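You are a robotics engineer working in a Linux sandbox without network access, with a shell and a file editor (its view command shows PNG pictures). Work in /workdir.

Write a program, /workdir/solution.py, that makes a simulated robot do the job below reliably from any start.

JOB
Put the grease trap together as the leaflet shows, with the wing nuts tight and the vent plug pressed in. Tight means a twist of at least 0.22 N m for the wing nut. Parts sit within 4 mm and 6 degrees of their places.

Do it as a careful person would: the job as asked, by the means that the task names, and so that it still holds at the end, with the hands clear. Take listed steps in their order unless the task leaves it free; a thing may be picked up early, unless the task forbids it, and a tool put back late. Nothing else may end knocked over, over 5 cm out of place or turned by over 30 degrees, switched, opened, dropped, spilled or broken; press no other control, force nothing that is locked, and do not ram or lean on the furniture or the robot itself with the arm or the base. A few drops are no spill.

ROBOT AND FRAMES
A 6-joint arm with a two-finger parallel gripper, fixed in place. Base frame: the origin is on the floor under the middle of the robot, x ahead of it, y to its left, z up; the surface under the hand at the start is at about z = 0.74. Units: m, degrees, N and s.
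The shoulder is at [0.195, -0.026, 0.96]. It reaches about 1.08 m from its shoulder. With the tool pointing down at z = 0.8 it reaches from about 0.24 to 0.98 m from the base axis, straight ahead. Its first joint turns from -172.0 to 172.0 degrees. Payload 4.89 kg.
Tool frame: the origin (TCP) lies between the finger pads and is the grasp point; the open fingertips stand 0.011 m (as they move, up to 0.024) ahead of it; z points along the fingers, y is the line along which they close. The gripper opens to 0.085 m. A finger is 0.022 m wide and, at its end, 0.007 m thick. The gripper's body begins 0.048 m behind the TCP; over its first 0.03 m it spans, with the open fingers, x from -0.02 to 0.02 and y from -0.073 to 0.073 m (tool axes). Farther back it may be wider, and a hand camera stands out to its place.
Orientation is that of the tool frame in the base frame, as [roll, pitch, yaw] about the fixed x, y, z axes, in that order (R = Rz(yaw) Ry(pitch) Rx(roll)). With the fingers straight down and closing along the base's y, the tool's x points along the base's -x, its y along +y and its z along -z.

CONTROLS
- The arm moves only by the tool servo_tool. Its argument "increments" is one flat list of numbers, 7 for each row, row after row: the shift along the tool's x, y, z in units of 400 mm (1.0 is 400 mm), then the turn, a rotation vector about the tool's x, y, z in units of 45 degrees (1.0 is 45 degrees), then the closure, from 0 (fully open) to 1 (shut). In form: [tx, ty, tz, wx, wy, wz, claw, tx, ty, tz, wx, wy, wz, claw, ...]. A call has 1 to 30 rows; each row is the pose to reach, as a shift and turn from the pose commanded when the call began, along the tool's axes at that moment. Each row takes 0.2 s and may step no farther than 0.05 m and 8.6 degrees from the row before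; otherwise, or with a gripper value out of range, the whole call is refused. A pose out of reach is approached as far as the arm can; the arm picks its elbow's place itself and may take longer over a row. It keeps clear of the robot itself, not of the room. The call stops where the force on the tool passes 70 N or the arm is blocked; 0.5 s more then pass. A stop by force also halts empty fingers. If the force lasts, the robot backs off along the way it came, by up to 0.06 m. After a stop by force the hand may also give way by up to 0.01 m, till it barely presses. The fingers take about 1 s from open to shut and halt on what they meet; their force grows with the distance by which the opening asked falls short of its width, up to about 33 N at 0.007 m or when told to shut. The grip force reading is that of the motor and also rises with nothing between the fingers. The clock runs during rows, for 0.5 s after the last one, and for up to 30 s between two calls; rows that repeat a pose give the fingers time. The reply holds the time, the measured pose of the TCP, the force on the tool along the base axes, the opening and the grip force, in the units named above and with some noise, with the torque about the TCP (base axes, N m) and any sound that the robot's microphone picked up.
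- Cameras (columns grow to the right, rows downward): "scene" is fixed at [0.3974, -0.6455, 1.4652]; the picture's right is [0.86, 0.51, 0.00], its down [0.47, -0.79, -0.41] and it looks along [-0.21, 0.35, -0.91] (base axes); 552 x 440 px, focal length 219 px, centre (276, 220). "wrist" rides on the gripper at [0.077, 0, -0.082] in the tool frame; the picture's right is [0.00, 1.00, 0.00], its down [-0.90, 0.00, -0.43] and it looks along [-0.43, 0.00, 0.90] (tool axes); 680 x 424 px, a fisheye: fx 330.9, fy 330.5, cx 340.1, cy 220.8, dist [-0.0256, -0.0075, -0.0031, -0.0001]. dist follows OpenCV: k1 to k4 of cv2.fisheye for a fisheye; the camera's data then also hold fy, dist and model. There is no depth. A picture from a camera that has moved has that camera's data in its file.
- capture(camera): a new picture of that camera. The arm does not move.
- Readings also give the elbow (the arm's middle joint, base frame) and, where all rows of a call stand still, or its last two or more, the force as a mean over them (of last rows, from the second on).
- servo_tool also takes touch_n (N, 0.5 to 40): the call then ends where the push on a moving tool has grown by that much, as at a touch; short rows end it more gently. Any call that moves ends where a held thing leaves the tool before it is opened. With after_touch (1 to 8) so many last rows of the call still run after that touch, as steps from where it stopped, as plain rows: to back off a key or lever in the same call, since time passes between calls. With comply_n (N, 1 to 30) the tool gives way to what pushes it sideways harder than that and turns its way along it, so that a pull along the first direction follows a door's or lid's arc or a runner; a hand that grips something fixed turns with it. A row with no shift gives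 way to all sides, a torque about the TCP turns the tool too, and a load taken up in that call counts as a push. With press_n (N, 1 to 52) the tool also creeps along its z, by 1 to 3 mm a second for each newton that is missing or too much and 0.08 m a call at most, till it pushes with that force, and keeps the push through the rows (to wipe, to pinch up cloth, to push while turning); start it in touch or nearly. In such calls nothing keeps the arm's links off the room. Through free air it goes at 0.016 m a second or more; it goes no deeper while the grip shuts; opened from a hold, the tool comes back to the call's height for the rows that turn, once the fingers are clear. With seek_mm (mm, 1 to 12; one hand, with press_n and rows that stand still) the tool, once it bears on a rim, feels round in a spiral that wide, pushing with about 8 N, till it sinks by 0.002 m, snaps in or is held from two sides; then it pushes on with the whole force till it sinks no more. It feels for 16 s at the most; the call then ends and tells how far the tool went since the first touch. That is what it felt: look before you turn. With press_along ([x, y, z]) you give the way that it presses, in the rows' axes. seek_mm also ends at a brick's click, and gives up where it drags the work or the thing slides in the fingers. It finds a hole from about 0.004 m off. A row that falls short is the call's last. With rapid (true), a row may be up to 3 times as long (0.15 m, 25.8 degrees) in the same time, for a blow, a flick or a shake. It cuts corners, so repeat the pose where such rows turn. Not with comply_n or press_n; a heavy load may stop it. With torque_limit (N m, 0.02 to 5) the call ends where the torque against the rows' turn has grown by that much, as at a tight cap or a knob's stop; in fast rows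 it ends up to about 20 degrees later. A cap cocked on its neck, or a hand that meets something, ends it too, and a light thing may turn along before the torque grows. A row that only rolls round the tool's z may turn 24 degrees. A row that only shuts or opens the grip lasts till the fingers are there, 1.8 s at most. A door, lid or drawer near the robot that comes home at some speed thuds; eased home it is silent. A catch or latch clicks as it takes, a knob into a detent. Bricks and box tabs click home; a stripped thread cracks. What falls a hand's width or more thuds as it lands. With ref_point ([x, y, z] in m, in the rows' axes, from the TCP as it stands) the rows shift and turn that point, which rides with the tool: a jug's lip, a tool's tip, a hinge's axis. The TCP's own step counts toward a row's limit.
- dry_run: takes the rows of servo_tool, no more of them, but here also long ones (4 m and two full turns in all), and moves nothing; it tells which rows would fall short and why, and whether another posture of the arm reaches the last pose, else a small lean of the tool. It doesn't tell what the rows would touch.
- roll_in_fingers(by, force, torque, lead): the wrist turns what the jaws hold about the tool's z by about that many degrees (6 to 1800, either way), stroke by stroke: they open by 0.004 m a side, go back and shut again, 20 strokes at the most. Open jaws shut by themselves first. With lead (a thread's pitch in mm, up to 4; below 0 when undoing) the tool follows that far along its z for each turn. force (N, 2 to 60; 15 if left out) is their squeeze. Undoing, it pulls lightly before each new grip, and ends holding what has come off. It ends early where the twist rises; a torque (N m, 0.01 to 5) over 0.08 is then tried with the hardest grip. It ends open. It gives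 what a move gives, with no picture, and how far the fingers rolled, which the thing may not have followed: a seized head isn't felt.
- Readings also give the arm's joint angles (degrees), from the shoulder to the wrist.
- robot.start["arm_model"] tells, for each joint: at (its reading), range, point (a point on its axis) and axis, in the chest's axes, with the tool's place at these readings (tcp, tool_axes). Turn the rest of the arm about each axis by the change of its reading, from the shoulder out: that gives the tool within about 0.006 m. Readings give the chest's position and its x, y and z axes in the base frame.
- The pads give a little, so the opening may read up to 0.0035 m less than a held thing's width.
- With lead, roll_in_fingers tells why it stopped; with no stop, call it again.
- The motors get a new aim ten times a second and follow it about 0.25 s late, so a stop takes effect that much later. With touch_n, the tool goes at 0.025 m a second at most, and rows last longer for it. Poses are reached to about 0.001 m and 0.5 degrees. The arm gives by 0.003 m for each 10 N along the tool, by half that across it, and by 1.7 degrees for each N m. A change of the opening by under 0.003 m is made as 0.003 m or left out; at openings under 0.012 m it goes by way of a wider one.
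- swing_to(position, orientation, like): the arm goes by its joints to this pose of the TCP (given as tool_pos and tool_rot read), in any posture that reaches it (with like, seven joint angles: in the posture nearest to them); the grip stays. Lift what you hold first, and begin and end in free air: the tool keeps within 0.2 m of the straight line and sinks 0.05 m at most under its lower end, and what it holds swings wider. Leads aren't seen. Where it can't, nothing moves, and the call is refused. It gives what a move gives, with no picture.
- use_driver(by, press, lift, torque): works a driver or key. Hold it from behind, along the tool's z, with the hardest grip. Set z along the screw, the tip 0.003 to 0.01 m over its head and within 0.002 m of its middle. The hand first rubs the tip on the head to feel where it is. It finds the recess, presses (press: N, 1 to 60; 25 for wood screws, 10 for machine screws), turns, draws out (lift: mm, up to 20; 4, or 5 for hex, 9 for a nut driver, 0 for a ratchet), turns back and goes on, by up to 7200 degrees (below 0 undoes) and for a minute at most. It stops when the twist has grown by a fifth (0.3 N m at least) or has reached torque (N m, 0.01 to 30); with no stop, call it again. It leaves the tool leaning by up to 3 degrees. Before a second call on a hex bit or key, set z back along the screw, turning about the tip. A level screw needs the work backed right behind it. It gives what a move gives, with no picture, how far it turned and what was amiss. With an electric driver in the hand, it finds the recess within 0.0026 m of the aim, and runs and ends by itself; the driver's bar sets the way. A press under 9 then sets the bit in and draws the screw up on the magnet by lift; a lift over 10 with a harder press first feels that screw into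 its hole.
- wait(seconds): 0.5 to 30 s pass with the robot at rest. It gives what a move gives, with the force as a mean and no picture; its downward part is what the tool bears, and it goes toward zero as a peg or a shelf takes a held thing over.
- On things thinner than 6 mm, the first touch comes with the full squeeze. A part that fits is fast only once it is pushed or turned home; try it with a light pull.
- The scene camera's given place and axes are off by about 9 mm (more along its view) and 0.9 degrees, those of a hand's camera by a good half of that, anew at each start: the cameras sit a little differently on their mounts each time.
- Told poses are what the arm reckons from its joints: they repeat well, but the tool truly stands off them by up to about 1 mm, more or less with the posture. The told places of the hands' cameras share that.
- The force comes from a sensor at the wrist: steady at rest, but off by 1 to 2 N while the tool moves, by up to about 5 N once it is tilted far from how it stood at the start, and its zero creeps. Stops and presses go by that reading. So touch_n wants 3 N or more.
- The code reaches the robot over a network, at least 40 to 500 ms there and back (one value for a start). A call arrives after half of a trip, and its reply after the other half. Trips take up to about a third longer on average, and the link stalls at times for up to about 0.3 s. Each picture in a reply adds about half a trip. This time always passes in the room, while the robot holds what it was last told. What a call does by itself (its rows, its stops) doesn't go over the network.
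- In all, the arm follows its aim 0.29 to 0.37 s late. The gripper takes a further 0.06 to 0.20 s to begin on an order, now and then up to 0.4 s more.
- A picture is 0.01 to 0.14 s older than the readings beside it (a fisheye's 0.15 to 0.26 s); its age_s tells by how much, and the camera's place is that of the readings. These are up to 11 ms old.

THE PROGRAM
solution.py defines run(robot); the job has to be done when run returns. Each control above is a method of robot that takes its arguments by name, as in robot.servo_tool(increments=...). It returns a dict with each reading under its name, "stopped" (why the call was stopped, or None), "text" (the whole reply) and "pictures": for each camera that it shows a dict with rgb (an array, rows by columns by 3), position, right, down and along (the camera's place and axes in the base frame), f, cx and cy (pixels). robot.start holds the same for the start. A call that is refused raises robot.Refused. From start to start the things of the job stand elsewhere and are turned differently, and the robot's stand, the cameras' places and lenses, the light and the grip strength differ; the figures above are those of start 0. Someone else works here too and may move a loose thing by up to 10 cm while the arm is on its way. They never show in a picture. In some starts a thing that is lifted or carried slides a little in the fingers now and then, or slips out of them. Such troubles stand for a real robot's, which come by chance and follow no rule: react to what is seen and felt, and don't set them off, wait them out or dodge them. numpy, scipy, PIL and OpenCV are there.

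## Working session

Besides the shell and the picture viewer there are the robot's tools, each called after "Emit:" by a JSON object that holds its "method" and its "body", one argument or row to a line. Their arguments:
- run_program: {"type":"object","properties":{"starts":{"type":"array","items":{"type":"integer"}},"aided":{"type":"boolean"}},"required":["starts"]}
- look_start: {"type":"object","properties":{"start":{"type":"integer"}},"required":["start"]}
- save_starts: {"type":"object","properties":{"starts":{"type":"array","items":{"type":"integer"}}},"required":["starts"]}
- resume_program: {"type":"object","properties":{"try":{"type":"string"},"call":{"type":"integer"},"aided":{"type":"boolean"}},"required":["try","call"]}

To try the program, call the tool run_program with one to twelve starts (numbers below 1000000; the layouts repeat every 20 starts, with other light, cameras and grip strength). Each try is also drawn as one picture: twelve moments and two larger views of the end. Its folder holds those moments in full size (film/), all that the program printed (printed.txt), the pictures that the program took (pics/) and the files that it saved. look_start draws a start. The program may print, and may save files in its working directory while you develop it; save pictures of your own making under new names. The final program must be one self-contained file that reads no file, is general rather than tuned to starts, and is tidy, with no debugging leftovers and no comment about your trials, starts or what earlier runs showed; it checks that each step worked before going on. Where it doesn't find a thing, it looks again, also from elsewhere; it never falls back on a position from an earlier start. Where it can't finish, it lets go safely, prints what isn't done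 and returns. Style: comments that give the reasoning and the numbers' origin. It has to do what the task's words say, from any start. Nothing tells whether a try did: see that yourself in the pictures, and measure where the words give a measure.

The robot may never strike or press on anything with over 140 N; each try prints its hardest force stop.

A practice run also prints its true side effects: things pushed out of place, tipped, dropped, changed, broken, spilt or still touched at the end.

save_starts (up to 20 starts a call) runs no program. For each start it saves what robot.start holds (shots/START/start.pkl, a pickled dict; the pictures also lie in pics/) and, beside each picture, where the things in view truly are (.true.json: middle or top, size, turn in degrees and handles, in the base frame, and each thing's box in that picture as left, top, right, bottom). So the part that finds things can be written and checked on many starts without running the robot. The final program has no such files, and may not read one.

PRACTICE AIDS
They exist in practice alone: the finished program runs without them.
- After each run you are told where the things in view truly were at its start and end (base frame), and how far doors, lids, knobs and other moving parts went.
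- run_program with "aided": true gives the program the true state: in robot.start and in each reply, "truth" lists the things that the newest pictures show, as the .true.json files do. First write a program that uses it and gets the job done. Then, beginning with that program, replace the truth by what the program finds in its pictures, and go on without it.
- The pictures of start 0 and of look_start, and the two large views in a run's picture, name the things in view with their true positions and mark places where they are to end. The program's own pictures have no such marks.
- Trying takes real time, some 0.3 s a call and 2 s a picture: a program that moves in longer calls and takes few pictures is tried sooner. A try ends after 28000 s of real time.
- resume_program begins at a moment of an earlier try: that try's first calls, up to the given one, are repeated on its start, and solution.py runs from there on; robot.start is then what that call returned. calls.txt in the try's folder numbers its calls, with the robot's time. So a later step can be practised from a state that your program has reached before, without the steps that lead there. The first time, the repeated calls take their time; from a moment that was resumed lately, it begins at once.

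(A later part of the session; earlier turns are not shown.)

Emit:
{"method": "run_program", "body": {
  "starts": [240,241,242,243,244,245,246,247],
  "aided": true
}}

```text
start 240: the program ran to its end; ended at 1165 s after 443 calls; force stops 0; side effects: none; picture: runs/028_start240/film.png
truly, at the start (base frame, m): grease trap tank middle [0.356, -0.631, 0.806], turned -137.0 degrees; blue baffle middle [0.22, -0.901, 0.791], turned -51.0 degrees; yellow baffle middle [0.144, -0.808, 0.791], turned -51.0 degrees; green baffle middle [0.182, -0.854, 0.791], turned -51.0 degrees; strainer basket middle [0.109, -0.726, 0.789], turned -141.0 degrees; skimming cup middle [0.028, -0.793, 0.776], turned -141.0 degrees; inlet pipe middle [0.118, -0.965, 0.771], turned -141.0 degrees; outlet pipe middle [0.064, -0.9, 0.786], turned -141.0 degrees; trap lid middle [0.696, -0.358, 0.771], turned 12.0 degrees; wing nut middle [0.352, -0.459, 0.751], turned 45.0 degrees; wing nut middle [0.487, -0.44, 0.754], turned -133.0 degrees; wing nut middle [0.531, -0.481, 0.754], turned -133.0 degrees; wing nut middle [0.575, -0.522, 0.754], turned -133.0 degrees; vent plug middle [0.618, -0.563, 0.758], turned -133.0 degrees
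truly, at the end (base frame, m): grease trap tank middle [0.356, -0.631, 0.806], turned -137.0 degrees; blue baffle middle [0.41, -0.58, 0.797], turned 43.0 degrees; yellow baffle middle [0.358, -0.63, 0.797], turned 43.0 degrees; green baffle middle [0.301, -0.683, 0.797], turned 43.0 degrees; strainer basket middle [0.383, -0.606, 0.795], turned -137.0 degrees; skimming cup middle [0.324, -0.645, 0.842], turned 25.0 degrees; inlet pipe middle [0.429, -0.561, 0.817], turned -11.0 degrees; outlet pipe middle [0.281, -0.701, 0.802], turned 134.0 degrees; trap lid middle [0.703, -0.356, 0.771], turned 12.0 degrees; wing nut middle [0.352, -0.459, 0.751], turned 45.0 degrees; wing nut middle [0.487, -0.44, 0.754], turned -133.0 degrees; wing nut middle [0.531, -0.481, 0.754], turned -133.0 degrees; wing nut middle [0.575, -0.522, 0.754], turned -133.0 degrees; vent plug middle [0.618, -0.563, 0.758], turned -133.0 degrees; grease trap parts tray middle [0.585, -0.423, 0.748], turned -133.0 degrees

start 241: the program crashed; ended at 1106 s after 383 calls; force stops 0; side effects: trap nut3 is still touched; picture: runs/028_start241/film.png
truly, at the start (base frame, m): grease trap tank middle [0.389, -0.623, 0.806], turned 133.0 degrees; blue baffle middle [0.229, -0.854, 0.791], turned -38.0 degrees; yellow baffle middle [0.135, -0.781, 0.791], turned -38.0 degrees; green baffle middle [0.182, -0.818, 0.791], turned -38.0 degrees; strainer basket middle [0.083, -0.709, 0.789], turned -128.0 degrees; skimming cup middle [0.018, -0.792, 0.776], turned -128.0 degrees; inlet pipe middle [0.144, -0.94, 0.771], turned -128.0 degrees; outlet pipe middle [0.077, -0.888, 0.786], turned -128.0 degrees; trap lid middle [0.683, -0.343, 0.771], turned 164.0 degrees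; wing nut middle [0.36, -0.448, 0.751], turned -37.0 degrees; wing nut middle [0.544, -0.506, 0.754], turned -136.0 degrees; vent plug middle [0.585, -0.549, 0.758], turned -137.0 degrees; grease trap parts tray middle [0.111, -0.82, 0.752], turned -128.0 degrees
truly, at the end (base frame, m): grease trap tank middle [0.389, -0.623, 0.806], turned 133.0 degrees; green baffle middle [0.338, -0.568, 0.797], turned -47.0 degrees; trap lid middle [0.389, -0.623, 0.871], turned 133.0 degrees; wing nut middle [0.36, -0.448, 0.751], turned -37.0 degrees; wing nut middle [0.461, -0.419, 0.754], turned -136.0 degrees; wing nut middle [0.502, -0.462, 0.754], turned -136.0 degrees; wing nut middle [0.167, -0.665, 0.987], turned 58.0 degrees; vent plug middle [0.585, -0.549, 0.758], turned -137.0 degrees; grease trap parts tray middle [0.109, -0.819, 0.752], turned -128.0 degrees
Traceback (most recent call last):
  File "solution.py", line 1826, in run
    _run(_spy)
    ~~~~^^^^^^
  File "solution.py", line 1778, in run
    job.install(part, seat); _say('DONE', part.name)
    ~~~~~~~~~~~^^^^^^^^^^^^
  File "solution.py", line 1704, in install
    pose, grasp, turned_seat = self.hover(part, stuck, seat) if stuck else self.approach(part, seat)
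                                                                           ~~~~~~~~~~~~~^^^^^^^^^^^^
  File "solution.py", line 1278, in approach
    self.set_aside(part, seen)
    ~~~~~~~~~~~~~~^^^^^^^^^^^^
  File "solution.py", line 1369, in set_aside
    arm.descend(down.raised(-5 * MM))
    ~~~~~~~~~~~^^^^^^^^^^^^^^^^^^^^^^
  File "solution.py", line 803, in descend
    return self.send(self.path([goal], step, goal.at_height(self.aim.p[2])), touch_n=TOUCH) is not None
           ~~~~~~~~~^^^^^^^^^^^^^^^^^^^^^^^^^^^^^^^^^^^^^^^^^^^^^^^^^^^^^^^^^^^^^^^^^^^^^^^
  File "solution.py", line 728, in send
    self.note(self.robot.servo_tool(increments=[float(v) for v in rows], **options))
              ~~~~~~~~~~~~~~~~~~~~~^^^^^^^^^^^^^^^^^^^^^^^^^^^^^^^^^^^^^^^^^^^^^^^^
  File "solution.py", line 1798, in call
    try: d = getattr(s.r, name)(**kw)
             ~~~~~~~~~~~~~~~~~~^^^^^^
Refused: row 1 steps farther than a row can; nothing moved

start 242: the program ran to its end; ended at 1481 s after 532 calls; force stops 0; side effects: none; picture: runs/028_start242/film.png
truly, at the start (base frame, m): grease trap tank middle [0.528, 0.494, 0.806], turned 51.0 degrees; blue baffle middle [0.842, 0.399, 0.791], turned 47.0 degrees; yellow baffle middle [0.76, 0.311, 0.791], turned 47.0 degrees; green baffle middle [0.801, 0.355, 0.791], turned 47.0 degrees; strainer basket middle [0.684, 0.266, 0.789], turned -43.0 degrees; skimming cup middle [0.761, 0.194, 0.776], turned -43.0 degrees; inlet pipe middle [0.919, 0.307, 0.771], turned -43.0 degrees; outlet pipe middle [0.862, 0.244, 0.786], turned -43.0 degrees; trap lid middle [0.316, 0.838, 0.771], turned -156.0 degrees; wing nut middle [0.359, 0.507, 0.751], turned 83.0 degrees; wing nut middle [0.368, 0.621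, 0.754], turned -45.0 degrees; wing nut middle [0.411, 0.663, 0.754], turned -45.0 degrees; wing nut middle [0.453, 0.706, 0.754], turned -45.0 degrees; vent plug middle [0.495, 0.748, 0.758], turned -45.0 degrees; grease trap parts tray middle [0.354, 0.72, 0.748], turned -45.0 degrees
truly, at the end (base frame, m): grease trap tank middle [0.527, 0.494, 0.806], turned 51.0 degrees; trap lid middle [0.526, 0.493, 0.871], turned 51.0 degrees; wing nut middle [0.403, 0.418, 0.873], turned -69.0 degrees; wing nut middle [0.478, 0.357, 0.873], turned -69.0 degrees; wing nut middle [0.577, 0.632, 0.873], turned -39.0 degrees; wing nut middle [0.652, 0.571, 0.873], turned -70.0 degrees; vent plug middle [0.58, 0.559, 0.867], turned -38.0 degrees; grease trap leaflet middle [0.847, 0.661, 0.873], turned -43.0 degrees; grease trap parts tray middle [0.354, 0.72, 0.748], turned -45.0 degrees; grease trap parts tray middle [0.797, 0.285, 0.752], turned -43.0 degrees

start 243: the program ran to its end; ended at 1578 s after 547 calls; force stops 0; side effects: none; picture: runs/028_start243/film.png
truly, at the start (base frame, m): grease trap tank middle [0.696, 0.004, 0.806], turned -87.0 degrees; blue baffle middle [0.84, -0.265, 0.791], turned 0.0 degrees; yellow baffle middle [0.72, -0.265, 0.791], turned 0.0 degrees; green baffle middle [0.78, -0.265, 0.791], turned 0.0 degrees; strainer basket middle [0.635, -0.24, 0.789], turned -90.0 degrees; skimming cup middle [0.635, -0.345, 0.776], turned -90.0 degrees; inlet pipe middle [0.825, -0.385, 0.771], turned -90.0 degrees; outlet pipe middle [0.74, -0.385, 0.786], turned -90.0 degrees; trap lid middle [0.593, 0.388, 0.77], turned 171.0 degrees; wing nut middle [0.581, 0.252, 0.754], turned -90.0 degrees; wing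 nut middle [0.641, 0.252, 0.754], turned -90.0 degrees; wing nut middle [0.701, 0.252, 0.754], turned -90.0 degrees; wing nut middle [0.761, 0.252, 0.754], turned -90.0 degrees; vent plug middle [0.821, 0.252, 0.758], turned -90.0 degrees; grease trap parts tray middle [0.701, 0.332, 0.748], turned -90.0 degrees
truly, at the end (base frame, m): grease trap tank middle [0.696, 0.004, 0.806], turned -87.0 degrees; trap lid middle [0.698, 0.005, 0.871], turned -87.0 degrees; wing nut middle [0.654, -0.136, 0.873], turned -118.0 degrees; wing nut middle [0.682, 0.238, 0.751], turned 63.0 degrees; wing nut middle [0.74, -0.049, 0.868], turned 30.0 degrees; wing nut middle [0.642, 0.139, 0.873], turned 92.0 degrees; vent plug middle [0.701, -0.08, 0.867], turned -122.0 degrees; grease trap parts tray middle [0.724, -0.31, 0.752], turned -90.0 degrees; grease trap leaflet middle [1.017, -0.046, 0.873], turned -93.0 degrees

start 244: the program ran to its end; ended at 1115 s after 446 calls; force stops 0; side effects: none; picture: runs/028_start244/film.png
truly, at the start (base frame, m): grease trap tank middle [0.586, -0.273, 0.806], turned -5.0 degrees; blue baffle middle [0.719, -0.481, 0.791], turned 23.0 degrees; yellow baffle middle [0.608, -0.527, 0.791], turned 23.0 degrees; green baffle middle [0.664, -0.504, 0.791], turned 23.0 degrees; strainer basket middle [0.52, -0.537, 0.789], turned -67.0 degrees; skimming cup middle [0.561, -0.634, 0.776], turned -67.0 degrees; inlet pipe middle [0.752, -0.597, 0.771], turned -67.0 degrees; outlet pipe middle [0.673, -0.63, 0.786], turned -67.0 degrees; trap lid middle [0.569, 0.14, 0.771], turned 32.0 degrees; wing nut middle [0.524, -0.072, 0.754], turned -149.0 degrees; wing nut middle [0.589, -0.013, 0.754],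 turned -69.0 degrees; wing nut middle [0.645, 0.008, 0.754], turned -69.0 degrees; wing nut middle [0.701, 0.03, 0.754], turned -69.0 degrees; vent plug middle [0.757, 0.052, 0.758], turned -69.0 degrees
truly, at the end (base frame, m): grease trap tank middle [0.586, -0.273, 0.806], turned -5.0 degrees; blue baffle middle [0.512, -0.268, 0.797], turned -5.0 degrees; yellow baffle middle [0.584, -0.274, 0.797], turned -5.0 degrees; green baffle middle [0.661, -0.28, 0.797], turned -5.0 degrees; strainer basket middle [0.45, -0.417, 0.768], turned 11.0 degrees; skimming cup middle [0.625, -0.266, 0.838], turned -21.0 degrees; inlet pipe middle [0.485, -0.264, 0.817], turned -21.0 degrees; outlet pipe middle [0.688, -0.282, 0.802], turned -13.0 degrees; trap lid middle [0.576, 0.144, 0.771], turned 32.0 degrees; wing nut middle [0.524, -0.072, 0.754], turned -149.0 degrees; wing nut middle [0.589, -0.013, 0.754], turned -69.0 degrees; wing nut middle [0.645, 0.008, 0.754], turned -69.0 degrees; wing nut middle [0.701, 0.03, 0.754], turned -69.0 degrees; vent plug middle [0.757, 0.052, 0.758], turned -69.0 degrees; grease trap parts tray middle [0.617, 0.083, 0.748], turned -69.0 degrees

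start 245: the program ran to its end; ended at 4092 s after 1671 calls; force stops 0; side effects: none; picture: runs/028_start245/film.png
truly, at the start (base frame, m): grease trap tank middle [0.646, -0.116, 0.806], turned 173.0 degrees; blue baffle middle [0.809, -0.357, 0.791], turned -2.0 degrees; yellow baffle middle [0.689, -0.353, 0.791], turned -2.0 degrees; green baffle middle [0.749, -0.355, 0.791], turned -2.0 degrees; strainer basket middle [0.605, -0.325, 0.789], turned -92.0 degrees; skimming cup middle [0.601, -0.43, 0.776], turned -92.0 degrees; inlet pipe middle [0.79, -0.477, 0.771], turned -92.0 degrees; outlet pipe middle [0.705, -0.473, 0.786], turned -92.0 degrees; trap lid middle [0.695, 0.346, 0.771], turned 67.0 degrees; wing nut middle [0.665, 0.13, 0.754], turned -90.0 degrees; wing nut middle [0.725, 0.13, 0.754], turned -90.0 degrees; wing nut middle [0.785, 0.13, 0.754], turned -90.0 degrees; vent plug middle [0.845, 0.13, 0.758], turned -90.0 degrees; grease trap parts tray middle [0.693, -0.398, 0.752], turned -92.0 degrees
truly, at the end (base frame, m): grease trap tank middle [0.646, -0.116, 0.806], turned 173.0 degrees; blue baffle middle [0.721, -0.125, 0.797], turned -7.0 degrees; yellow baffle middle [0.649, -0.117, 0.797], turned -7.0 degrees; green baffle middle [0.571, -0.107, 0.797], turned -7.0 degrees; strainer basket middle [0.686, -0.121, 0.795], turned -97.0 degrees; skimming cup middle [0.567, -0.544, 0.773], turned -159.0 degrees; inlet pipe middle [0.747, -0.128, 0.817], turned -51.0 degrees; outlet pipe middle [0.531, -0.102, 0.866], turned -68.0 degrees; trap lid middle [0.624, 0.018, 0.769], turned 175.0 degrees; wing nut middle [0.665, 0.129, 0.754], turned -89.0 degrees; wing nut middle [0.725, 0.13,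 0.754], turned -90.0 degrees; wing nut middle [0.785, 0.13, 0.754], turned -90.0 degrees; vent plug middle [0.845, 0.13, 0.758], turned -90.0 degrees; grease trap leaflet middle [1.024, -0.138, 0.873], turned -90.0 degrees; grease trap parts tray middle [0.693, -0.398, 0.752], turned -92.0 degrees

start 246: the program ran to its end; ended at 1525 s after 546 calls; force stops 0; side effects: none; picture: runs/028_start246/film.png
truly, at the start (base frame, m): grease trap tank middle [0.456, 0.483, 0.806], turned 40.0 degrees; blue baffle middle [0.707, 0.372, 0.791], turned 51.0 degrees; yellow baffle middle [0.631, 0.279, 0.791], turned 51.0 degrees; green baffle middle [0.669, 0.325, 0.791], turned 51.0 degrees; strainer basket middle [0.557, 0.229, 0.789], turned -39.0 degrees; skimming cup middle [0.639, 0.163, 0.776], turned -39.0 degrees; inlet pipe middle [0.79, 0.284, 0.771], turned -39.0 degrees; outlet pipe middle [0.736, 0.219, 0.786], turned -39.0 degrees; trap lid middle [0.296, 0.835, 0.768], turned 42.0 degrees; wing nut middle [0.235, 0.382, 0.751], turned -144.0 degrees; wing nut middle [0.283, 0.641, 0.754], turned -47.0 degrees; wing nut middle [0.327, 0.681, 0.754], turned -47.0 degrees; wing nut middle [0.371, 0.722, 0.754], turned -47.0 degrees; vent plug middle [0.415, 0.763, 0.758], turned -47.0 degrees; grease trap parts tray middle [0.669, 0.254, 0.752], turned -39.0 degrees
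truly, at the end (base frame, m): grease trap tank middle [0.456, 0.483, 0.806], turned 41.0 degrees; trap lid middle [0.455, 0.483, 0.871], turned 41.0 degrees; wing nut middle [0.32, 0.429, 0.873], turned -50.0 degrees; wing nut middle [0.592, 0.536, 0.873], turned -55.0 degrees; wing nut middle [0.529, 0.609, 0.873], turned -49.0 degrees; wing nut middle [0.382, 0.356, 0.873], turned -50.0 degrees; vent plug middle [0.52, 0.539, 0.867], turned 147.0 degrees; grease trap leaflet middle [0.743, 0.637, 0.873], turned -44.0 degrees; grease trap parts tray middle [0.669, 0.254, 0.752], turned -39.0 degrees; grease trap parts tray middle [0.272, 0.74, 0.748], turned -47.0 degrees

start 247: the program ran to its end; ended at 1588 s after 692 calls; force stops 0; side effects: none; picture: runs/028_start247/film.png
truly, at the start (base frame, m): grease trap tank middle [0.656, -0.209, 0.806], turned -26.0 degrees; blue baffle middle [0.795, -0.472, 0.791], turned 11.0 degrees; yellow baffle middle [0.678, -0.495, 0.791], turned 11.0 degrees; green baffle middle [0.737, -0.484, 0.791], turned 11.0 degrees; strainer basket middle [0.59, -0.487, 0.789], turned -79.0 degrees; skimming cup middle [0.61, -0.59, 0.776], turned -79.0 degrees; inlet pipe middle [0.804, -0.592, 0.771], turned -79.0 degrees; outlet pipe middle [0.721, -0.609, 0.786], turned -79.0 degrees; trap lid middle [0.785, 0.187, 0.771], turned 19.0 degrees; wing nut middle [0.465, 0.012, 0.751], turned 29.0 degrees; wing nut middle [0.665, 0.03, 0.754], turned -90.0 degrees; wing nut middle [0.725, 0.03, 0.754], turned -90.0 degrees; wing nut middle [0.785, 0.03, 0.754], turned -90.0 degrees; vent plug middle [0.845, 0.03, 0.758], turned -90.0 degrees; grease trap parts tray middle [0.725, 0.11, 0.748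], turned -90.0 degrees
truly, at the end (base frame, m): grease trap tank middle [0.656, -0.209, 0.806], turned -26.0 degrees; blue baffle middle [0.588, -0.175, 0.797], turned -26.0 degrees; yellow baffle middle [0.653, -0.207, 0.797], turned -26.0 degrees; green baffle middle [0.723, -0.242, 0.797], turned -26.0 degrees; strainer basket middle [0.624, -0.193, 0.795], turned -25.0 degrees; skimming cup middle [0.688, -0.225, 0.807], turned -42.0 degrees; inlet pipe middle [0.552, -0.186, 0.833], turned -5.0 degrees; outlet pipe middle [0.749, -0.23, 0.845], turned -41.0 degrees; trap lid middle [0.792, 0.19, 0.771], turned 19.0 degrees; wing nut middle [0.465, 0.012, 0.751], turned 29.0 degrees; wing nut middle [0.665, 0.03, 0.754], turned -90.0 degrees; wing nut middle [0.725, 0.03, 0.754], turned -90.0 degrees; wing nut middle [0.785, 0.03, 0.754], turned -90.0 degrees; vent plug middle [0.845, 0.03, 0.758], turned -90.0 degrees; grease trap parts tray middle [0.725, 0.11, 0.748], turned -90.0 degrees
```

```bash
cd /workdir; grep 'DROP\|DONE\|FAILED\|TROUBLE\|REFUSED' runs/028*/calls.log | cut -c1-220
```

```text
runs/028_start240/calls.log:# DONE yellow baffle
runs/028_start240/calls.log:# DONE green baffle
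runs/028_start240/calls.log:# DONE blue baffle
runs/028_start240/calls.log:# DROP strainer basket 0.37 [225.7 -92.4 142.0 | 0.00 0.22 -3.77]
runs/028_start240/calls.log:# TROUBLE the arm was stopped: the held thing left the tool
runs/028_start240/calls.log:# DONE strainer basket
runs/028_start240/calls.log:# DROP skimming cup 0.81 [88.1 -17.7 117.0 | 0.01 -0.03 5.28]
runs/028_start240/calls.log:# TROUBLE the arm was stopped: the held thing left the tool
runs/028_start240/calls.log:# TROUBLE the skimming cup isn't seated
runs/028_start240/calls.log:# TROUBLE the fingers missed the skimming cup
runs/028_start240/calls.log:# TROUBLE no skimming cup was found
runs/028_start240/calls.log:# FAILED skimming cup no skimming cup was found [('[30.1 -15.0 -11.0 | 0.', [0.323, -0.641, 0.842], 110)]
runs/028_start240/calls.log:# DROP outlet pipe 0.67 [193.9 -1.3 136.0 | 0.01 -0.04 9.91]
runs/028_start240/calls.log:# TROUBLE the arm was stopped: the held thing left the tool
runs/028_start240/calls.log:# TROUBLE the outlet pipe isn't seated
runs/028_start240/calls.log:# DONE outlet pipe
runs/028_start240/calls.log:# DROP inlet pipe 0.32 [343.6 72.6 106.0 | -0.01 -0.07 -78.07]
runs/028_start240/calls.log:# TROUBLE the arm was stopped: the held thing left the tool
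runs/028_start240/calls.log:# DONE inlet pipe
runs/028_start240/calls.log:# TROUBLE the lid didn't go into its place
runs/028_start240/calls.log:# TROUBLE the lid didn't go into its place
runs/028_start240/calls.log:# TROUBLE the lid didn't go into its place
runs/028_start240/calls.log:# TROUBLE the lid didn't go into its place
runs/028_start240/calls.log:# TROUBLE the lid didn't go into its place
runs/028_start240/calls.log:# TROUBLE the lid didn't go into its place
runs/028_start240/calls.log:# TROUBLE the lid didn't go into its place
runs/028_start240/calls.log:# TROUBLE the tank couldn't be made out
runs/028_start240/calls.log:# FAILED held lid the tank couldn't be made out
runs/028_start241/calls.log:# DONE yellow baffle
runs/028_start241/calls.log:# DONE green baffle
runs/028_start241/calls.log:# DONE blue baffle
runs/028_start241/calls.log:# DROP strainer basket 0.30 [137.0 270.1 142.0 | -0.01 -0.14 102.61]
runs/028_start241/calls.log:# TROUBLE the arm was stopped: the held thing left the tool
runs/028_start241/calls.log:# DONE strainer basket
runs/028_start241/calls.log:# DROP skimming cup 0.31 [123.8 366.8 117.0 | -0.00 0.02 124.62]
runs/028_start241/calls.log:# TROUBLE the arm was stopped: the held thing left the tool
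runs/028_start241/calls.log:# DONE skimming cup
runs/028_start241/calls.log:# DROP outlet pipe 0.28 [34.6 389.9 136.0 | 0.00 0.06 121.67]
runs/028_start241/calls.log:# TROUBLE the arm was stopped: the held thing left the tool
runs/028_start241/calls.log:# DONE outlet pipe
runs/028_start241/calls.log:# DROP inlet pipe 0.73 [-92.3 99.1 106.0 | -0.01 -0.02 169.20]
runs/028_start241/calls.log:# TROUBLE the arm was stopped: the held thing left the tool
runs/028_start241/calls.log:# TROUBLE the inlet pipe isn't seated
runs/028_start241/calls.log:# DONE inlet pipe
runs/028_start241/calls.log:# DONE lid
runs/028_start241/calls.log:# DROP wing nut 0.34 [14.5 -138.0 63.0 | -0.00 -0.01 123.73]
runs/028_start241/calls.log:# TROUBLE the arm was stopped: the held thing left the tool
runs/028_start241/calls.log:REFUSED servo_tool {'increments': [-0.08561098212360951, 0.2024794664153018, -0.09233885332800285, 0.01821978221265207, 0.27482714148117837, -0.034668369701376225, 1.0, -0.09112926402379373, 0
runs/028_start242/calls.log:# DONE yellow baffle
runs/028_start242/calls.log:# DONE green baffle
runs/028_start242/calls.log:# DONE blue baffle
runs/028_start242/calls.log:# DROP strainer basket 0.24 [-79.3 -265.4 124.2 | -0.00 -0.13 -3.68]
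runs/028_start242/calls.log:# TROUBLE the arm was stopped: the held thing left the tool
runs/028_start242/calls.log:# DONE strainer basket
runs/028_start242/calls.log:# DROP skimming cup 0.57 [-29.9 -203.9 117.0 | -0.02 -0.09 -27.97]
runs/028_start242/calls.log:# TROUBLE the arm was stopped: the held thing left the tool
runs/028_start242/calls.log:# DONE skimming cup
runs/028_start242/calls.log:# DROP outlet pipe 0.31 [21.2 -397.9 136.0 | -0.00 -0.27 -34.29]
runs/028_start242/calls.log:# TROUBLE the arm was stopped: the held thing left the tool
runs/028_start242/calls.log:# DONE outlet pipe
runs/028_start242/calls.log:# DROP inlet pipe 0.32 [77.2 -370.0 106.0 | -0.01 -0.02 -31.42]
runs/028_start242/calls.log:# TROUBLE the arm was stopped: the held thing left the tool
runs/028_start242/calls.log:# DONE inlet pipe
runs/028_start242/calls.log:# DONE lid
runs/028_start242/calls.log:# DROP wing nut 0.30 [56.4 196.3 45.5 | 0.01 -0.10 84.08]
runs/028_start242/calls.log:# TROUBLE the arm was stopped: the held thing left the tool
runs/028_start242/calls.log:# DONE wing nut
runs/028_start242/calls.log:# DROP wing nut 0.65 [-78.6 61.3 63.0 | -0.01 -0.07 70.35]
runs/028_start242/calls.log:# TROUBLE the arm was stopped: the held thing left the tool
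runs/028_start242/calls.log:# DONE wing nut
runs/028_start242/calls.log:# DROP wing nut 0.94 [138.0 -48.0 63.0 | 0.00 0.00 60.00]
runs/028_start242/calls.log:# TROUBLE the arm was stopped: the held thing left the tool
runs/028_start242/calls.log:# DONE wing nut
runs/028_start242/calls.log:# TROUBLE the fingers met something on the way down to the wing nut
runs/028_start242/calls.log:# DROP wing nut 0.37 [-89.3 -209.6 63.0 | -0.04 -0.20 -31.04]
runs/028_start242/calls.log:# TROUBLE the arm was stopped: the held thing left the tool
runs/028_start242/calls.log:# TROUBLE the fingers met something on the way down to the wing nut
runs/028_start242/calls.log:# DONE wing nut
runs/028_start242/calls.log:# DROP vent plug 0.37 [177.3 184.7 76.0 | -0.00 -0.07 -6.08]
runs/028_start242/calls.log:# TROUBLE the arm was stopped: the held thing left the tool
runs/028_start242/calls.log:# DONE vent plug
runs/028_start243/calls.log:# DONE yellow baffle
runs/028_start243/calls.log:# DONE green baffle
runs/028_start243/calls.log:# DONE blue baffle
runs/028_start243/calls.log:# DROP strainer basket 0.20 [239.9 -71.7 124.2 | -0.00 -0.06 87.42]
runs/028_start243/calls.log:# TROUBLE the arm was stopped: the held thing left the tool
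runs/028_start243/calls.log:# DONE strainer basket
runs/028_start243/calls.log:# DROP skimming cup 1.03 [36.0 -0.0 117.0 | 0.00 0.00 -0.00]
runs/028_start243/calls.log:# TROUBLE the arm was stopped: the held thing left the tool
runs/028_start243/calls.log:# DONE skimming cup
runs/028_start243/calls.log:# DROP outlet pipe 0.60 [228.2 11.5 136.0 | 0.01 -0.07 18.54]
runs/028_start243/calls.log:# TROUBLE the arm was stopped: the held thing left the tool
runs/028_start243/calls.log:# DONE outlet pipe
runs/028_start243/calls.log:# DROP inlet pipe 0.27 [374.8 107.3 106.0 | 0.00 0.03 55.27]
runs/028_start243/calls.log:# TROUBLE the arm was stopped: the held thing left the tool
runs/028_start243/calls.log:# TROUBLE the fingers met something on the way down to the inlet pipe
runs/028_start243/calls.log:# TROUBLE the fingers met something on the way down to the inlet pipe
runs/028_start243/calls.log:# TROUBLE the fingers met something on the way down to the inlet pipe
runs/028_start243/calls.log:# DONE inlet pipe
runs/028_start243/calls.log:# DONE lid
runs/028_start243/calls.log:# DROP wing nut 0.80 [70.7 43.0 63.0 | -0.00 0.01 123.33]
runs/028_start243/calls.log:# TROUBLE the arm was stopped: the held thing left the tool
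runs/028_start243/calls.log:# DONE wing nut
runs/028_start243/calls.log:# DROP wing nut 0.34 [-219.2 48.5 63.0 | 0.00 0.10 39.44]
runs/028_start243/calls.log:# TROUBLE the arm was stopped: the held thing left the tool
runs/028_start243/calls.log:# DONE wing nut
runs/028_start243/calls.log:# DROP wing nut 0.26 [-202.8 -96.5 63.0 | -0.03 -0.05 16.96]
runs/028_start243/calls.log:# TROUBLE the arm was stopped: the held thing left the tool
runs/028_start243/calls.log:# DONE wing nut
runs/028_start243/calls.log:# DROP wing nut 0.79 [-159.2 31.8 63.0 | -0.01 -0.02 145.84]
runs/028_start243/calls.log:# TROUBLE the arm was stopped: the held thing left the tool
runs/028_start243/calls.log:# DONE wing nut
runs/028_start243/calls.log:# DROP vent plug 0.45 [-154.9 99.4 76.0 | 0.01 -0.02 74.95]
runs/028_start243/calls.log:# TROUBLE the arm was stopped: the held thing left the tool
runs/028_start243/calls.log:# DONE vent plug
runs/028_start244/calls.log:# DONE yellow baffle
runs/028_start244/calls.log:# DONE green baffle
runs/028_start244/calls.log:# DONE blue baffle
runs/028_start244/calls.log:# DROP strainer basket 0.79 [-31.5 -46.3 142.0 | -0.01 -0.01 -10.80]
runs/028_start244/calls.log:# TROUBLE the arm was stopped: the held thing left the tool
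runs/028_start244/calls.log:# TROUBLE the strainer basket isn't seated
runs/028_start244/calls.log:# TROUBLE no strainer basket was found
runs/028_start244/calls.log:# FAILED strainer basket no strainer basket was found [('[-124.5 -154.5 -85.0 |', [0.45, -0.417, 0.768], 90)]
runs/028_start244/calls.log:# DROP skimming cup 0.86 [34.5 -18.1 117.0 | 0.00 0.01 -2.75]
runs/028_start244/calls.log:# TROUBLE the arm was stopped: the held thing left the tool
runs/028_start244/calls.log:# TROUBLE the skimming cup isn't seated
runs/028_start244/calls.log:# TROUBLE the skimming cup sits badly between the fingers
runs/028_start244/calls.log:# TROUBLE no skimming cup was found
runs/028_start244/calls.log:# FAILED skimming cup no skimming cup was found [('[34.6 11.1 -14.0 | 0.0', [0.623, -0.266, 0.839], 64)]
runs/028_start244/calls.log:# DROP outlet pipe 0.42 [115.6 -289.4 136.0 | 0.00 0.02 -45.80]
runs/028_start244/calls.log:# TROUBLE the arm was stopped: the held thing left the tool
runs/028_start244/calls.log:# DONE outlet pipe
runs/028_start244/calls.log:# DROP inlet pipe 0.43 [126.5 -238.2 106.0 | -0.01 -0.12 -30.93]
runs/028_start244/calls.log:# TROUBLE the arm was stopped: the held thing left the tool
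runs/028_start244/calls.log:# DONE inlet pipe
runs/028_start244/calls.log:# TROUBLE the lid didn't go into its place
runs/028_start244/calls.log:# TROUBLE the lid didn't go into its place
runs/028_start244/calls.log:# TROUBLE the lid didn't go into its place
runs/028_start244/calls.log:# TROUBLE the lid didn't go into its place
runs/028_start244/calls.log:# TROUBLE the lid didn't go into its place
runs/028_start244/calls.log:# TROUBLE the tank couldn't be made out
runs/028_start244/calls.log:# TROUBLE the tank couldn't be made out
runs/028_start244/calls.log:# TROUBLE the tank couldn't be made out
runs/028_start244/calls.log:# FAILED held lid the tank couldn't be made out
runs/028_start245/calls.log:# DONE yellow baffle
runs/028_start245/calls.log:# DONE green baffle
runs/028_start245/calls.log:# DONE blue baffle
runs/028_start245/calls.log:# DROP strainer basket 0.37 [16.4 211.7 142.0 | 0.00 -0.03 -175.49]
runs/028_start245/calls.log:# TROUBLE the arm was stopped: the held thing left the tool
runs/028_start245/calls.log:# DONE strainer basket
runs/028_start245/calls.log:# DROP skimming cup 0.23 [7.4 316.2 99.3 | -0.00 -0.11 141.83]
runs/028_start245/calls.log:# TROUBLE the arm was stopped: the held thing left the tool
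runs/028_start245/calls.log:# TROUBLE the arm was stopped: stopped in row 8: the held thing left the tool; the commanded pose is now the measured one
runs/028_start245/calls.log:# TROUBLE the skimming cup couldn't be made out from near by
runs/028_start245/calls.log:# TROUBLE the skimming cup couldn't be made out from near by
runs/028_start245/calls.log:# TROUBLE the skimming cup couldn't be made out from near by
runs/028_start245/calls.log:# TROUBLE the skimming cup couldn't be made out from near by
runs/028_start245/calls.log:# TROUBLE the skimming cup couldn't be made out from near by
runs/028_start245/calls.log:# TROUBLE the skimming cup couldn't be made out from near by
runs/028_start245/calls.log:# FAILED skimming cup the skimming cup couldn't be made out from near by [('[27.0 433.6 -80.0 | 0.', [0.567, -0.544, 0.773], 68)]
runs/028_start245/calls.log:# DROP outlet pipe 0.86 [92.8 15.8 136.0 | -0.00 -0.01 178.27]
runs/028_start245/calls.log:# TROUBLE the arm was stopped: the held thing left the tool
runs/028_start245/calls.log:# TROUBLE the outlet pipe isn't seated
runs/028_start245/calls.log:# TROUBLE the outlet pipe sits badly between the fingers
runs/028_start245/calls.log:# TROUBLE the outlet pipe couldn't be made out from near by
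runs/028_start245/calls.log:# TROUBLE the outlet pipe couldn't be made out from near by
runs/028_start245/calls.log:# TROUBLE the outlet pipe couldn't be made out from near by
runs/028_start245/calls.log:# TROUBLE the outlet pipe couldn't be made out from near by
runs/028_start245/calls.log:# TROUBLE no outlet pipe was found
runs/028_start245/calls.log:# FAILED outlet pipe no outlet pipe was found [('[113.4 -1.3 10.0 | 0.0', [0.533, -0.102, 0.863], 67)]
runs/028_start245/calls.log:# DROP inlet pipe 0.32 [-180.2 321.5 106.0 | 0.00 0.15 143.96]
runs/028_start245/calls.log:# TROUBLE the arm was stopped: the held thing left the tool
runs/028_start245/calls.log:# DONE inlet pipe
runs/028_start245/calls.log:# TROUBLE the lid didn't go into its place
runs/028_start245/calls.log:# TROUBLE the arm was stopped: stopped in row 8: the held thing left the tool; the commanded pose is now the measured one
runs/028_start245/calls.log:# TROUBLE the fingers met something on the way down to the lid
runs/028_start245/calls.log:# TROUBLE the fingers met something on the way down to the lid
runs/028_start245/calls.log:# TROUBLE the fingers met something on the way down to the lid
runs/028_start245/calls.log:# TROUBLE the fingers met something on the way down to the lid
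runs/028_start245/calls.log:# TROUBLE the fingers met something on the way down to the lid
runs/028_start245/calls.log:# TROUBLE the fingers met something on the way down to the lid
runs/028_start245/calls.log:# FAILED lid the fingers met something on the way down to the lid [('[37.8 -131.6 -84.0 | 0', [0.624, 0.018, 0.769], 6)]
runs/028_start246/calls.log:# DONE yellow baffle
runs/028_start246/calls.log:# DONE green baffle
runs/028_start246/calls.log:# DONE blue baffle
runs/028_start246/calls.log:# DROP strainer basket 0.22 [-86.9 -258.9 124.3 | -0.00 -0.11 10.25]
runs/028_start246/calls.log:# TROUBLE the arm was stopped: the held thing left the tool
runs/028_start246/calls.log:# DONE strainer basket
runs/028_start246/calls.log:# DROP skimming cup 0.20 [-68.3 -362.8 99.4 | -0.00 -0.07 -40.48]
runs/028_start246/calls.log:# TROUBLE the arm was stopped: the held thing left the tool
runs/028_start246/calls.log:# DONE skimming cup
runs/028_start246/calls.log:# DROP outlet pipe 0.36 [51.1 -325.5 136.0 | -0.01 -0.22 -34.37]
runs/028_start246/calls.log:# TROUBLE the arm was stopped: the held thing left the tool
runs/028_start246/calls.log:# DONE outlet pipe
runs/028_start246/calls.log:# DROP inlet pipe 0.34 [95.1 -318.2 106.0 | -0.01 -0.20 -21.99]
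runs/028_start246/calls.log:# TROUBLE the arm was stopped: the held thing left the tool
runs/028_start246/calls.log:# DONE inlet pipe
runs/028_start246/calls.log:# DONE lid
runs/028_start246/calls.log:# TROUBLE the arm was stopped: stopped in row 7: the held thing left the tool; the commanded pose is now the measured one
runs/028_start246/calls.log:# DROP wing nut 0.27 [-29.1 232.3 45.4 | -0.02 -0.05 93.54]
runs/028_start246/calls.log:# TROUBLE the arm was stopped: the held thing left the tool
runs/028_start246/calls.log:# DONE wing nut
runs/028_start246/calls.log:# TROUBLE the arm was stopped: stopped in row 7: the held thing left the tool; the commanded pose is now the measured one
runs/028_start246/calls.log:# DROP wing nut 0.23 [90.9 237.1 45.4 | -0.03 -0.16 92.04]
runs/028_start246/calls.log:# TROUBLE the arm was stopped: the held thing left the tool
runs/028_start246/calls.log:# DONE wing nut
runs/028_start246/calls.log:# DROP wing nut 1.05 [138.0 -48.0 63.0 | 0.00 0.00 90.00]
runs/028_start246/calls.log:# TROUBLE the arm was stopped: the held thing left the tool
runs/028_start246/calls.log:# DONE wing nut
runs/028_start246/calls.log:# DROP wing nut 0.44 [-205.1 61.0 63.0 | -0.03 -0.12 23.00]
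runs/028_start246/calls.log:# TROUBLE the arm was stopped: the held thing left the tool
runs/028_start246/calls.log:# DONE wing nut
runs/028_start246/calls.log:# DROP vent plug 0.53 [127.3 154.2 76.0 | 0.02 0.00 12.58]
runs/028_start246/calls.log:# TROUBLE the arm was stopped: the held thing left the tool
runs/028_start246/calls.log:# DONE vent plug
runs/028_start247/calls.log:# DONE yellow baffle
runs/028_start247/calls.log:# DONE green baffle
runs/028_start247/calls.log:# DONE blue baffle
runs/028_start247/calls.log:# DROP strainer basket 1.06 [-39.0 0.0 142.0 | 0.00 0.00 -0.00]
runs/028_start247/calls.log:# TROUBLE the arm was stopped: the held thing left the tool
runs/028_start247/calls.log:# DONE strainer basket
runs/028_start247/calls.log:# DROP skimming cup 0.27 [123.9 -361.4 117.0 | 0.00 0.13 -34.40]
runs/028_start247/calls.log:# TROUBLE the arm was stopped: the held thing left the tool
runs/028_start247/calls.log:# DONE skimming cup
runs/028_start247/calls.log:# DROP outlet pipe 0.90 [102.0 -0.0 136.0 | 0.00 0.00 -0.00]
runs/028_start247/calls.log:# TROUBLE the arm was stopped: the held thing left the tool
runs/028_start247/calls.log:# TROUBLE the outlet pipe isn't seated
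runs/028_start247/calls.log:# TROUBLE the fingers met something on the way down to the outlet pipe
runs/028_start247/calls.log:# TROUBLE the outlet pipe couldn't be made out from near by
runs/028_start247/calls.log:# TROUBLE no outlet pipe was found
runs/028_start247/calls.log:# FAILED outlet pipe no outlet pipe was found [('[92.6 22.2 -9.0 | 0.00', [0.748, -0.229, 0.844], 48)]
runs/028_start247/calls.log:# DROP inlet pipe 1.03 [-102.0 0.0 106.0 | -0.00 0.00 -0.00]
runs/028_start247/calls.log:# TROUBLE the arm was stopped: the held thing left the tool
runs/028_start247/calls.log:# DONE inlet pipe
runs/028_start247/calls.log:# TROUBLE the lid didn't go into its place
runs/028_start247/calls.log:# TROUBLE the lid didn't go into its place
runs/028_start247/calls.log:# TROUBLE the lid didn't go into its place
runs/028_start247/calls.log:# TROUBLE the lid didn't go into its place
runs/028_start247/calls.log:# TROUBLE the lid didn't go into its place
runs/028_start247/calls.log:# TROUBLE the tank couldn't be made out
runs/028_start247/calls.log:# TROUBLE the tank couldn't be made out
runs/028_start247/calls.log:# TROUBLE the tank couldn't be made out
runs/028_start247/calls.log:# FAILED held lid the tank couldn't be made out
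```

```bash
cd /workdir/dev; wc -l p*.py x8.py; cat p4_arm.py
```

```text
  257 p1_geom.py
  183 p2_view.py
   50 p2b_search.py
  182 p3_things.py
  162 p4_arm.py
  342 p5_find.py
  579 p6_job.py
   33 x8.py
 1788 total


# ----------------------------------------------------------------------------------------------
# Moving
# ----------------------------------------------------------------------------------------------

TOUCH = 5      # newtons; the sensor is off by up to 2 while the tool moves


class Trouble(Exception):
    """A step didn't work."""


class Missing(Trouble):
    """A thing isn't to be seen anywhere, or can't be got at."""


class Astray(Trouble):
    """A part that was let go doesn't sit right. pose is where it is, if that is known."""

    def __init__(self, why, pose):
        super().__init__(why)
        self.pose = pose


def spread(mm, degrees):
    """The covariance of a pose's shift and turn."""
    return np.diag(np.r_[np.broadcast_to(mm, 3) * MM, np.radians([degrees] * 3)] ** 2)


class Arm:
    """Moves the tool to poses in the base frame and keeps the latest readings."""

    def __init__(self, robot):
        self.robot, self.mount = robot, np.zeros(6)
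        self.note(robot.start)
        self.lens = self.pose.inverse() * View(robot.start["pictures"]["wrist"]).told
        # Rows count from the commanded pose. That isn't told, so it is estimated; doubt is its covariance.
        self.aim, self.doubt = self.pose, spread(0.5, 0.2)
        self.claw = float(np.clip(1 - self.opening / FULL_OPENING, 0, 1))

    def note(self, reply):
        self.reply = reply
        self.pose = Pose(reply["tool_pos"], turn(*reply["tool_rot"]))
        self.opening = reply["gripper_width"]
        self.force, self.twist = np.array(reply.get("mean force", reply["ft_force"])), reply["moment"][2]

    def send(self, poses, claws=None, **options):
        """Runs through the poses, 30 rows a call. Returns why it stopped early, or None."""
        claws = claws or [self.claw] * len(poses)
        for first in range(0, len(poses), 30):
            start, rows = self.aim, []
            for pose, self.claw in zip(poses[first:first + 30], claws[first:]):
                step = start.inverse() * pose
                rows += [*step.p / 0.4, *np.degrees(spin_of(step.R)) / 45, self.claw]
            self.note(self.robot.servo_tool(increments=[float(v) for v in rows], **options))
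            stopped = self.reply["stopped"]
            if "seek_mm" in options or (stopped and "row's line" not in self.reply["text"]):
                # The command is reset to where the tool was at the stop, which it may have left since.
                self.aim, self.doubt = self.pose, spread(3, 3)
            elif stopped or "press_n" in options:
                pose = min(poses, key=lambda row: abs(row.p[2] - self.pose.p[2])) if stopped else pose
                self.aim, self.doubt = pose.at_height(self.pose.p[2]), self.doubt + spread((0.5, 0.5, 3), 0)
            else:
                self.aim = pose
            lever = np.eye(6)      # an error in the turn becomes one in place as the tool travels
            lever[:3, 3:] = np.cross(np.eye(3), self.aim.p - start.p).T
            self.doubt = lever @ self.doubt @ lever.T
            if stopped:
                return stopped
        if not options and len(poses) > 1 and poses[-1] is poses[-2]:
            self.learn()
        return None

    def learn(self):
        """A Kalman step: at rest the tool stands within about 0.6 mm and 0.3 degrees of the command."""
        if np.linalg.norm(self.pose.p - self.aim.p) > 4 * MM:      # a row that fell short has reset the command
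            self.doubt = self.doubt + spread(10, 1)
        gain = self.doubt @ np.linalg.inv(self.doubt + spread(0.6, 0.3))
        fix = gain @ np.r_[self.pose.p - self.aim.p, spin_of(self.pose.R @ self.aim.R.T)]
        self.aim = Pose(self.aim.p + fix[:3], spin(fix[3:]) @ self.aim.R)
        self.doubt = self.doubt - gain @ self.doubt

    def path(self, goals, step=0.04, start=None):
        """Rows along straight lines through the goals, with a half step at both ends of each leg."""
        start = start or self.aim
        poses = [within_reach(start)]
        for goal in goals:
            shift, rotation = goal.p - start.p, spin_of(goal.R @ start.R.T)
            count = int(np.ceil(max(np.linalg.norm(shift) / step, np.degrees(np.linalg.norm(rotation)) / 8) - 1e-6))
            shares = np.r_[(np.arange(count) + 0.5) / count, 1] if count > 1 else [1] * count
            for share in shares:
                pose = within_reach(Pose(start.p + share * shift, spin(share * rotation) @ start.R))
                if np.linalg.norm(pose.p - poses[-1].p) > 0.049:
                    poses.append(Pose((pose.p + poses[-1].p) / 2, pose.R))
                poses.append(pose)
            start = goal
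        return poses[1:] or poses

    def run(self, poses, claws=None):
        """Through free air, where any stop is a trouble."""
        stopped = self.send(poses, claws)
        if stopped:
            raise Trouble(f"the arm was stopped: {stopped}")

    def move(self, *goals, step=0.04):
        poses = self.path(goals, step)
        self.run(poses + poses[-1:] * 2)

    def travel(self, goal, height, opening=None):
        """Up to the height, across and down to the goal. The hand turns in the sense that doesn't take
        the last joint past its stop, and the fingers move to the opening only up there, in free air."""
        start = self.aim
        (_, heading, angle), (_, end_heading, end_angle) = posture(start), posture(goal)
        yaw, end_yaw = hand_yaw(start.R), hand_yaw(goal.R)
        sweep = angle - end_angle + wrap(end_heading - heading)
        sweep += wrap(end_yaw - yaw - sweep)
        lean, end_lean = turn(z=-yaw) @ start.R, turn(z=-end_yaw) @ goal.R
        a, b = start.at_height(max(start.p[2], height)), goal.at_height(max(goal.p[2], height))
        legs = int(abs(sweep) // 120) + 1
        way = [Pose(a.p + s * (b.p - a.p), turn(z=yaw + s * sweep) @ spin(s * spin_of(end_lean @ lean.T)) @ lean)
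               for s in np.arange(1, legs + 1) / legs]
        over = self.path([a, *way])
        down = self.path([goal], start=over[-1])
        claw = self.claw if opening is None else 1 - opening / FULL_OPENING
        self.run(over + over[-1:] + down + down[-1:] * 2, [self.claw] * len(over) + [claw] * (len(down) + 3))

    def descend(self, goal, step=3 * MM):
        """Straight down to the goal; says whether it ended early, at a touch. The stop comes 0.3 s
        late and the arm gives 0.3 mm a newton, so at 3 mm a row the force peaks near 20 N."""
        return self.send(self.path([goal], step, goal.at_height(self.aim.p[2])), touch_n=TOUCH) is not None

    def lower(self, to, step=3 * MM):
        return self.descend(self.aim.at_height(to), step)

    def press(self, force, rows=8, **options):
        self.send([self.aim] * rows, press_n=force, press_along=[float(v) for v in -UP @ self.aim.R], **options)

    def grip(self, opening):
        self.send([self.aim] * 2, [1 - opening / FULL_OPENING] * 2)

    def settle(self, goal, point=(0, 0, 0)):
        """Goes to the goal and trims the command till a point that rides with the tool is where the
        goal puts it. The joints stick a little, so misses under 0.6 mm can't be trimmed away."""
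        self.move(goal)
        for _ in range(2):
            miss, twist = goal(point) - self.pose(point), spin_of(goal.R @ self.pose.R.T)
            askew = np.linalg.norm(twist) > np.radians(0.5)
            if np.linalg.norm(miss[:2]) < 0.6 * MM and not askew:
                break
            R = spin(0.6 * twist * askew) @ self.aim.R
            self.move(Pose(self.aim(point) + 0.7 * miss - R @ point, R))

    def look(self, camera="wrist"):
        return self.view(self.robot.capture(camera=camera), camera)

    def view(self, reply, camera):
        picture = reply["pictures"][camera]
        if camera != "wrist":
            return View(picture)
        self.pose = View(picture).told * self.lens.inverse()      # the tool may have crept since its last reading
        return View(picture, self.mount, self.pose, self.opening)
```

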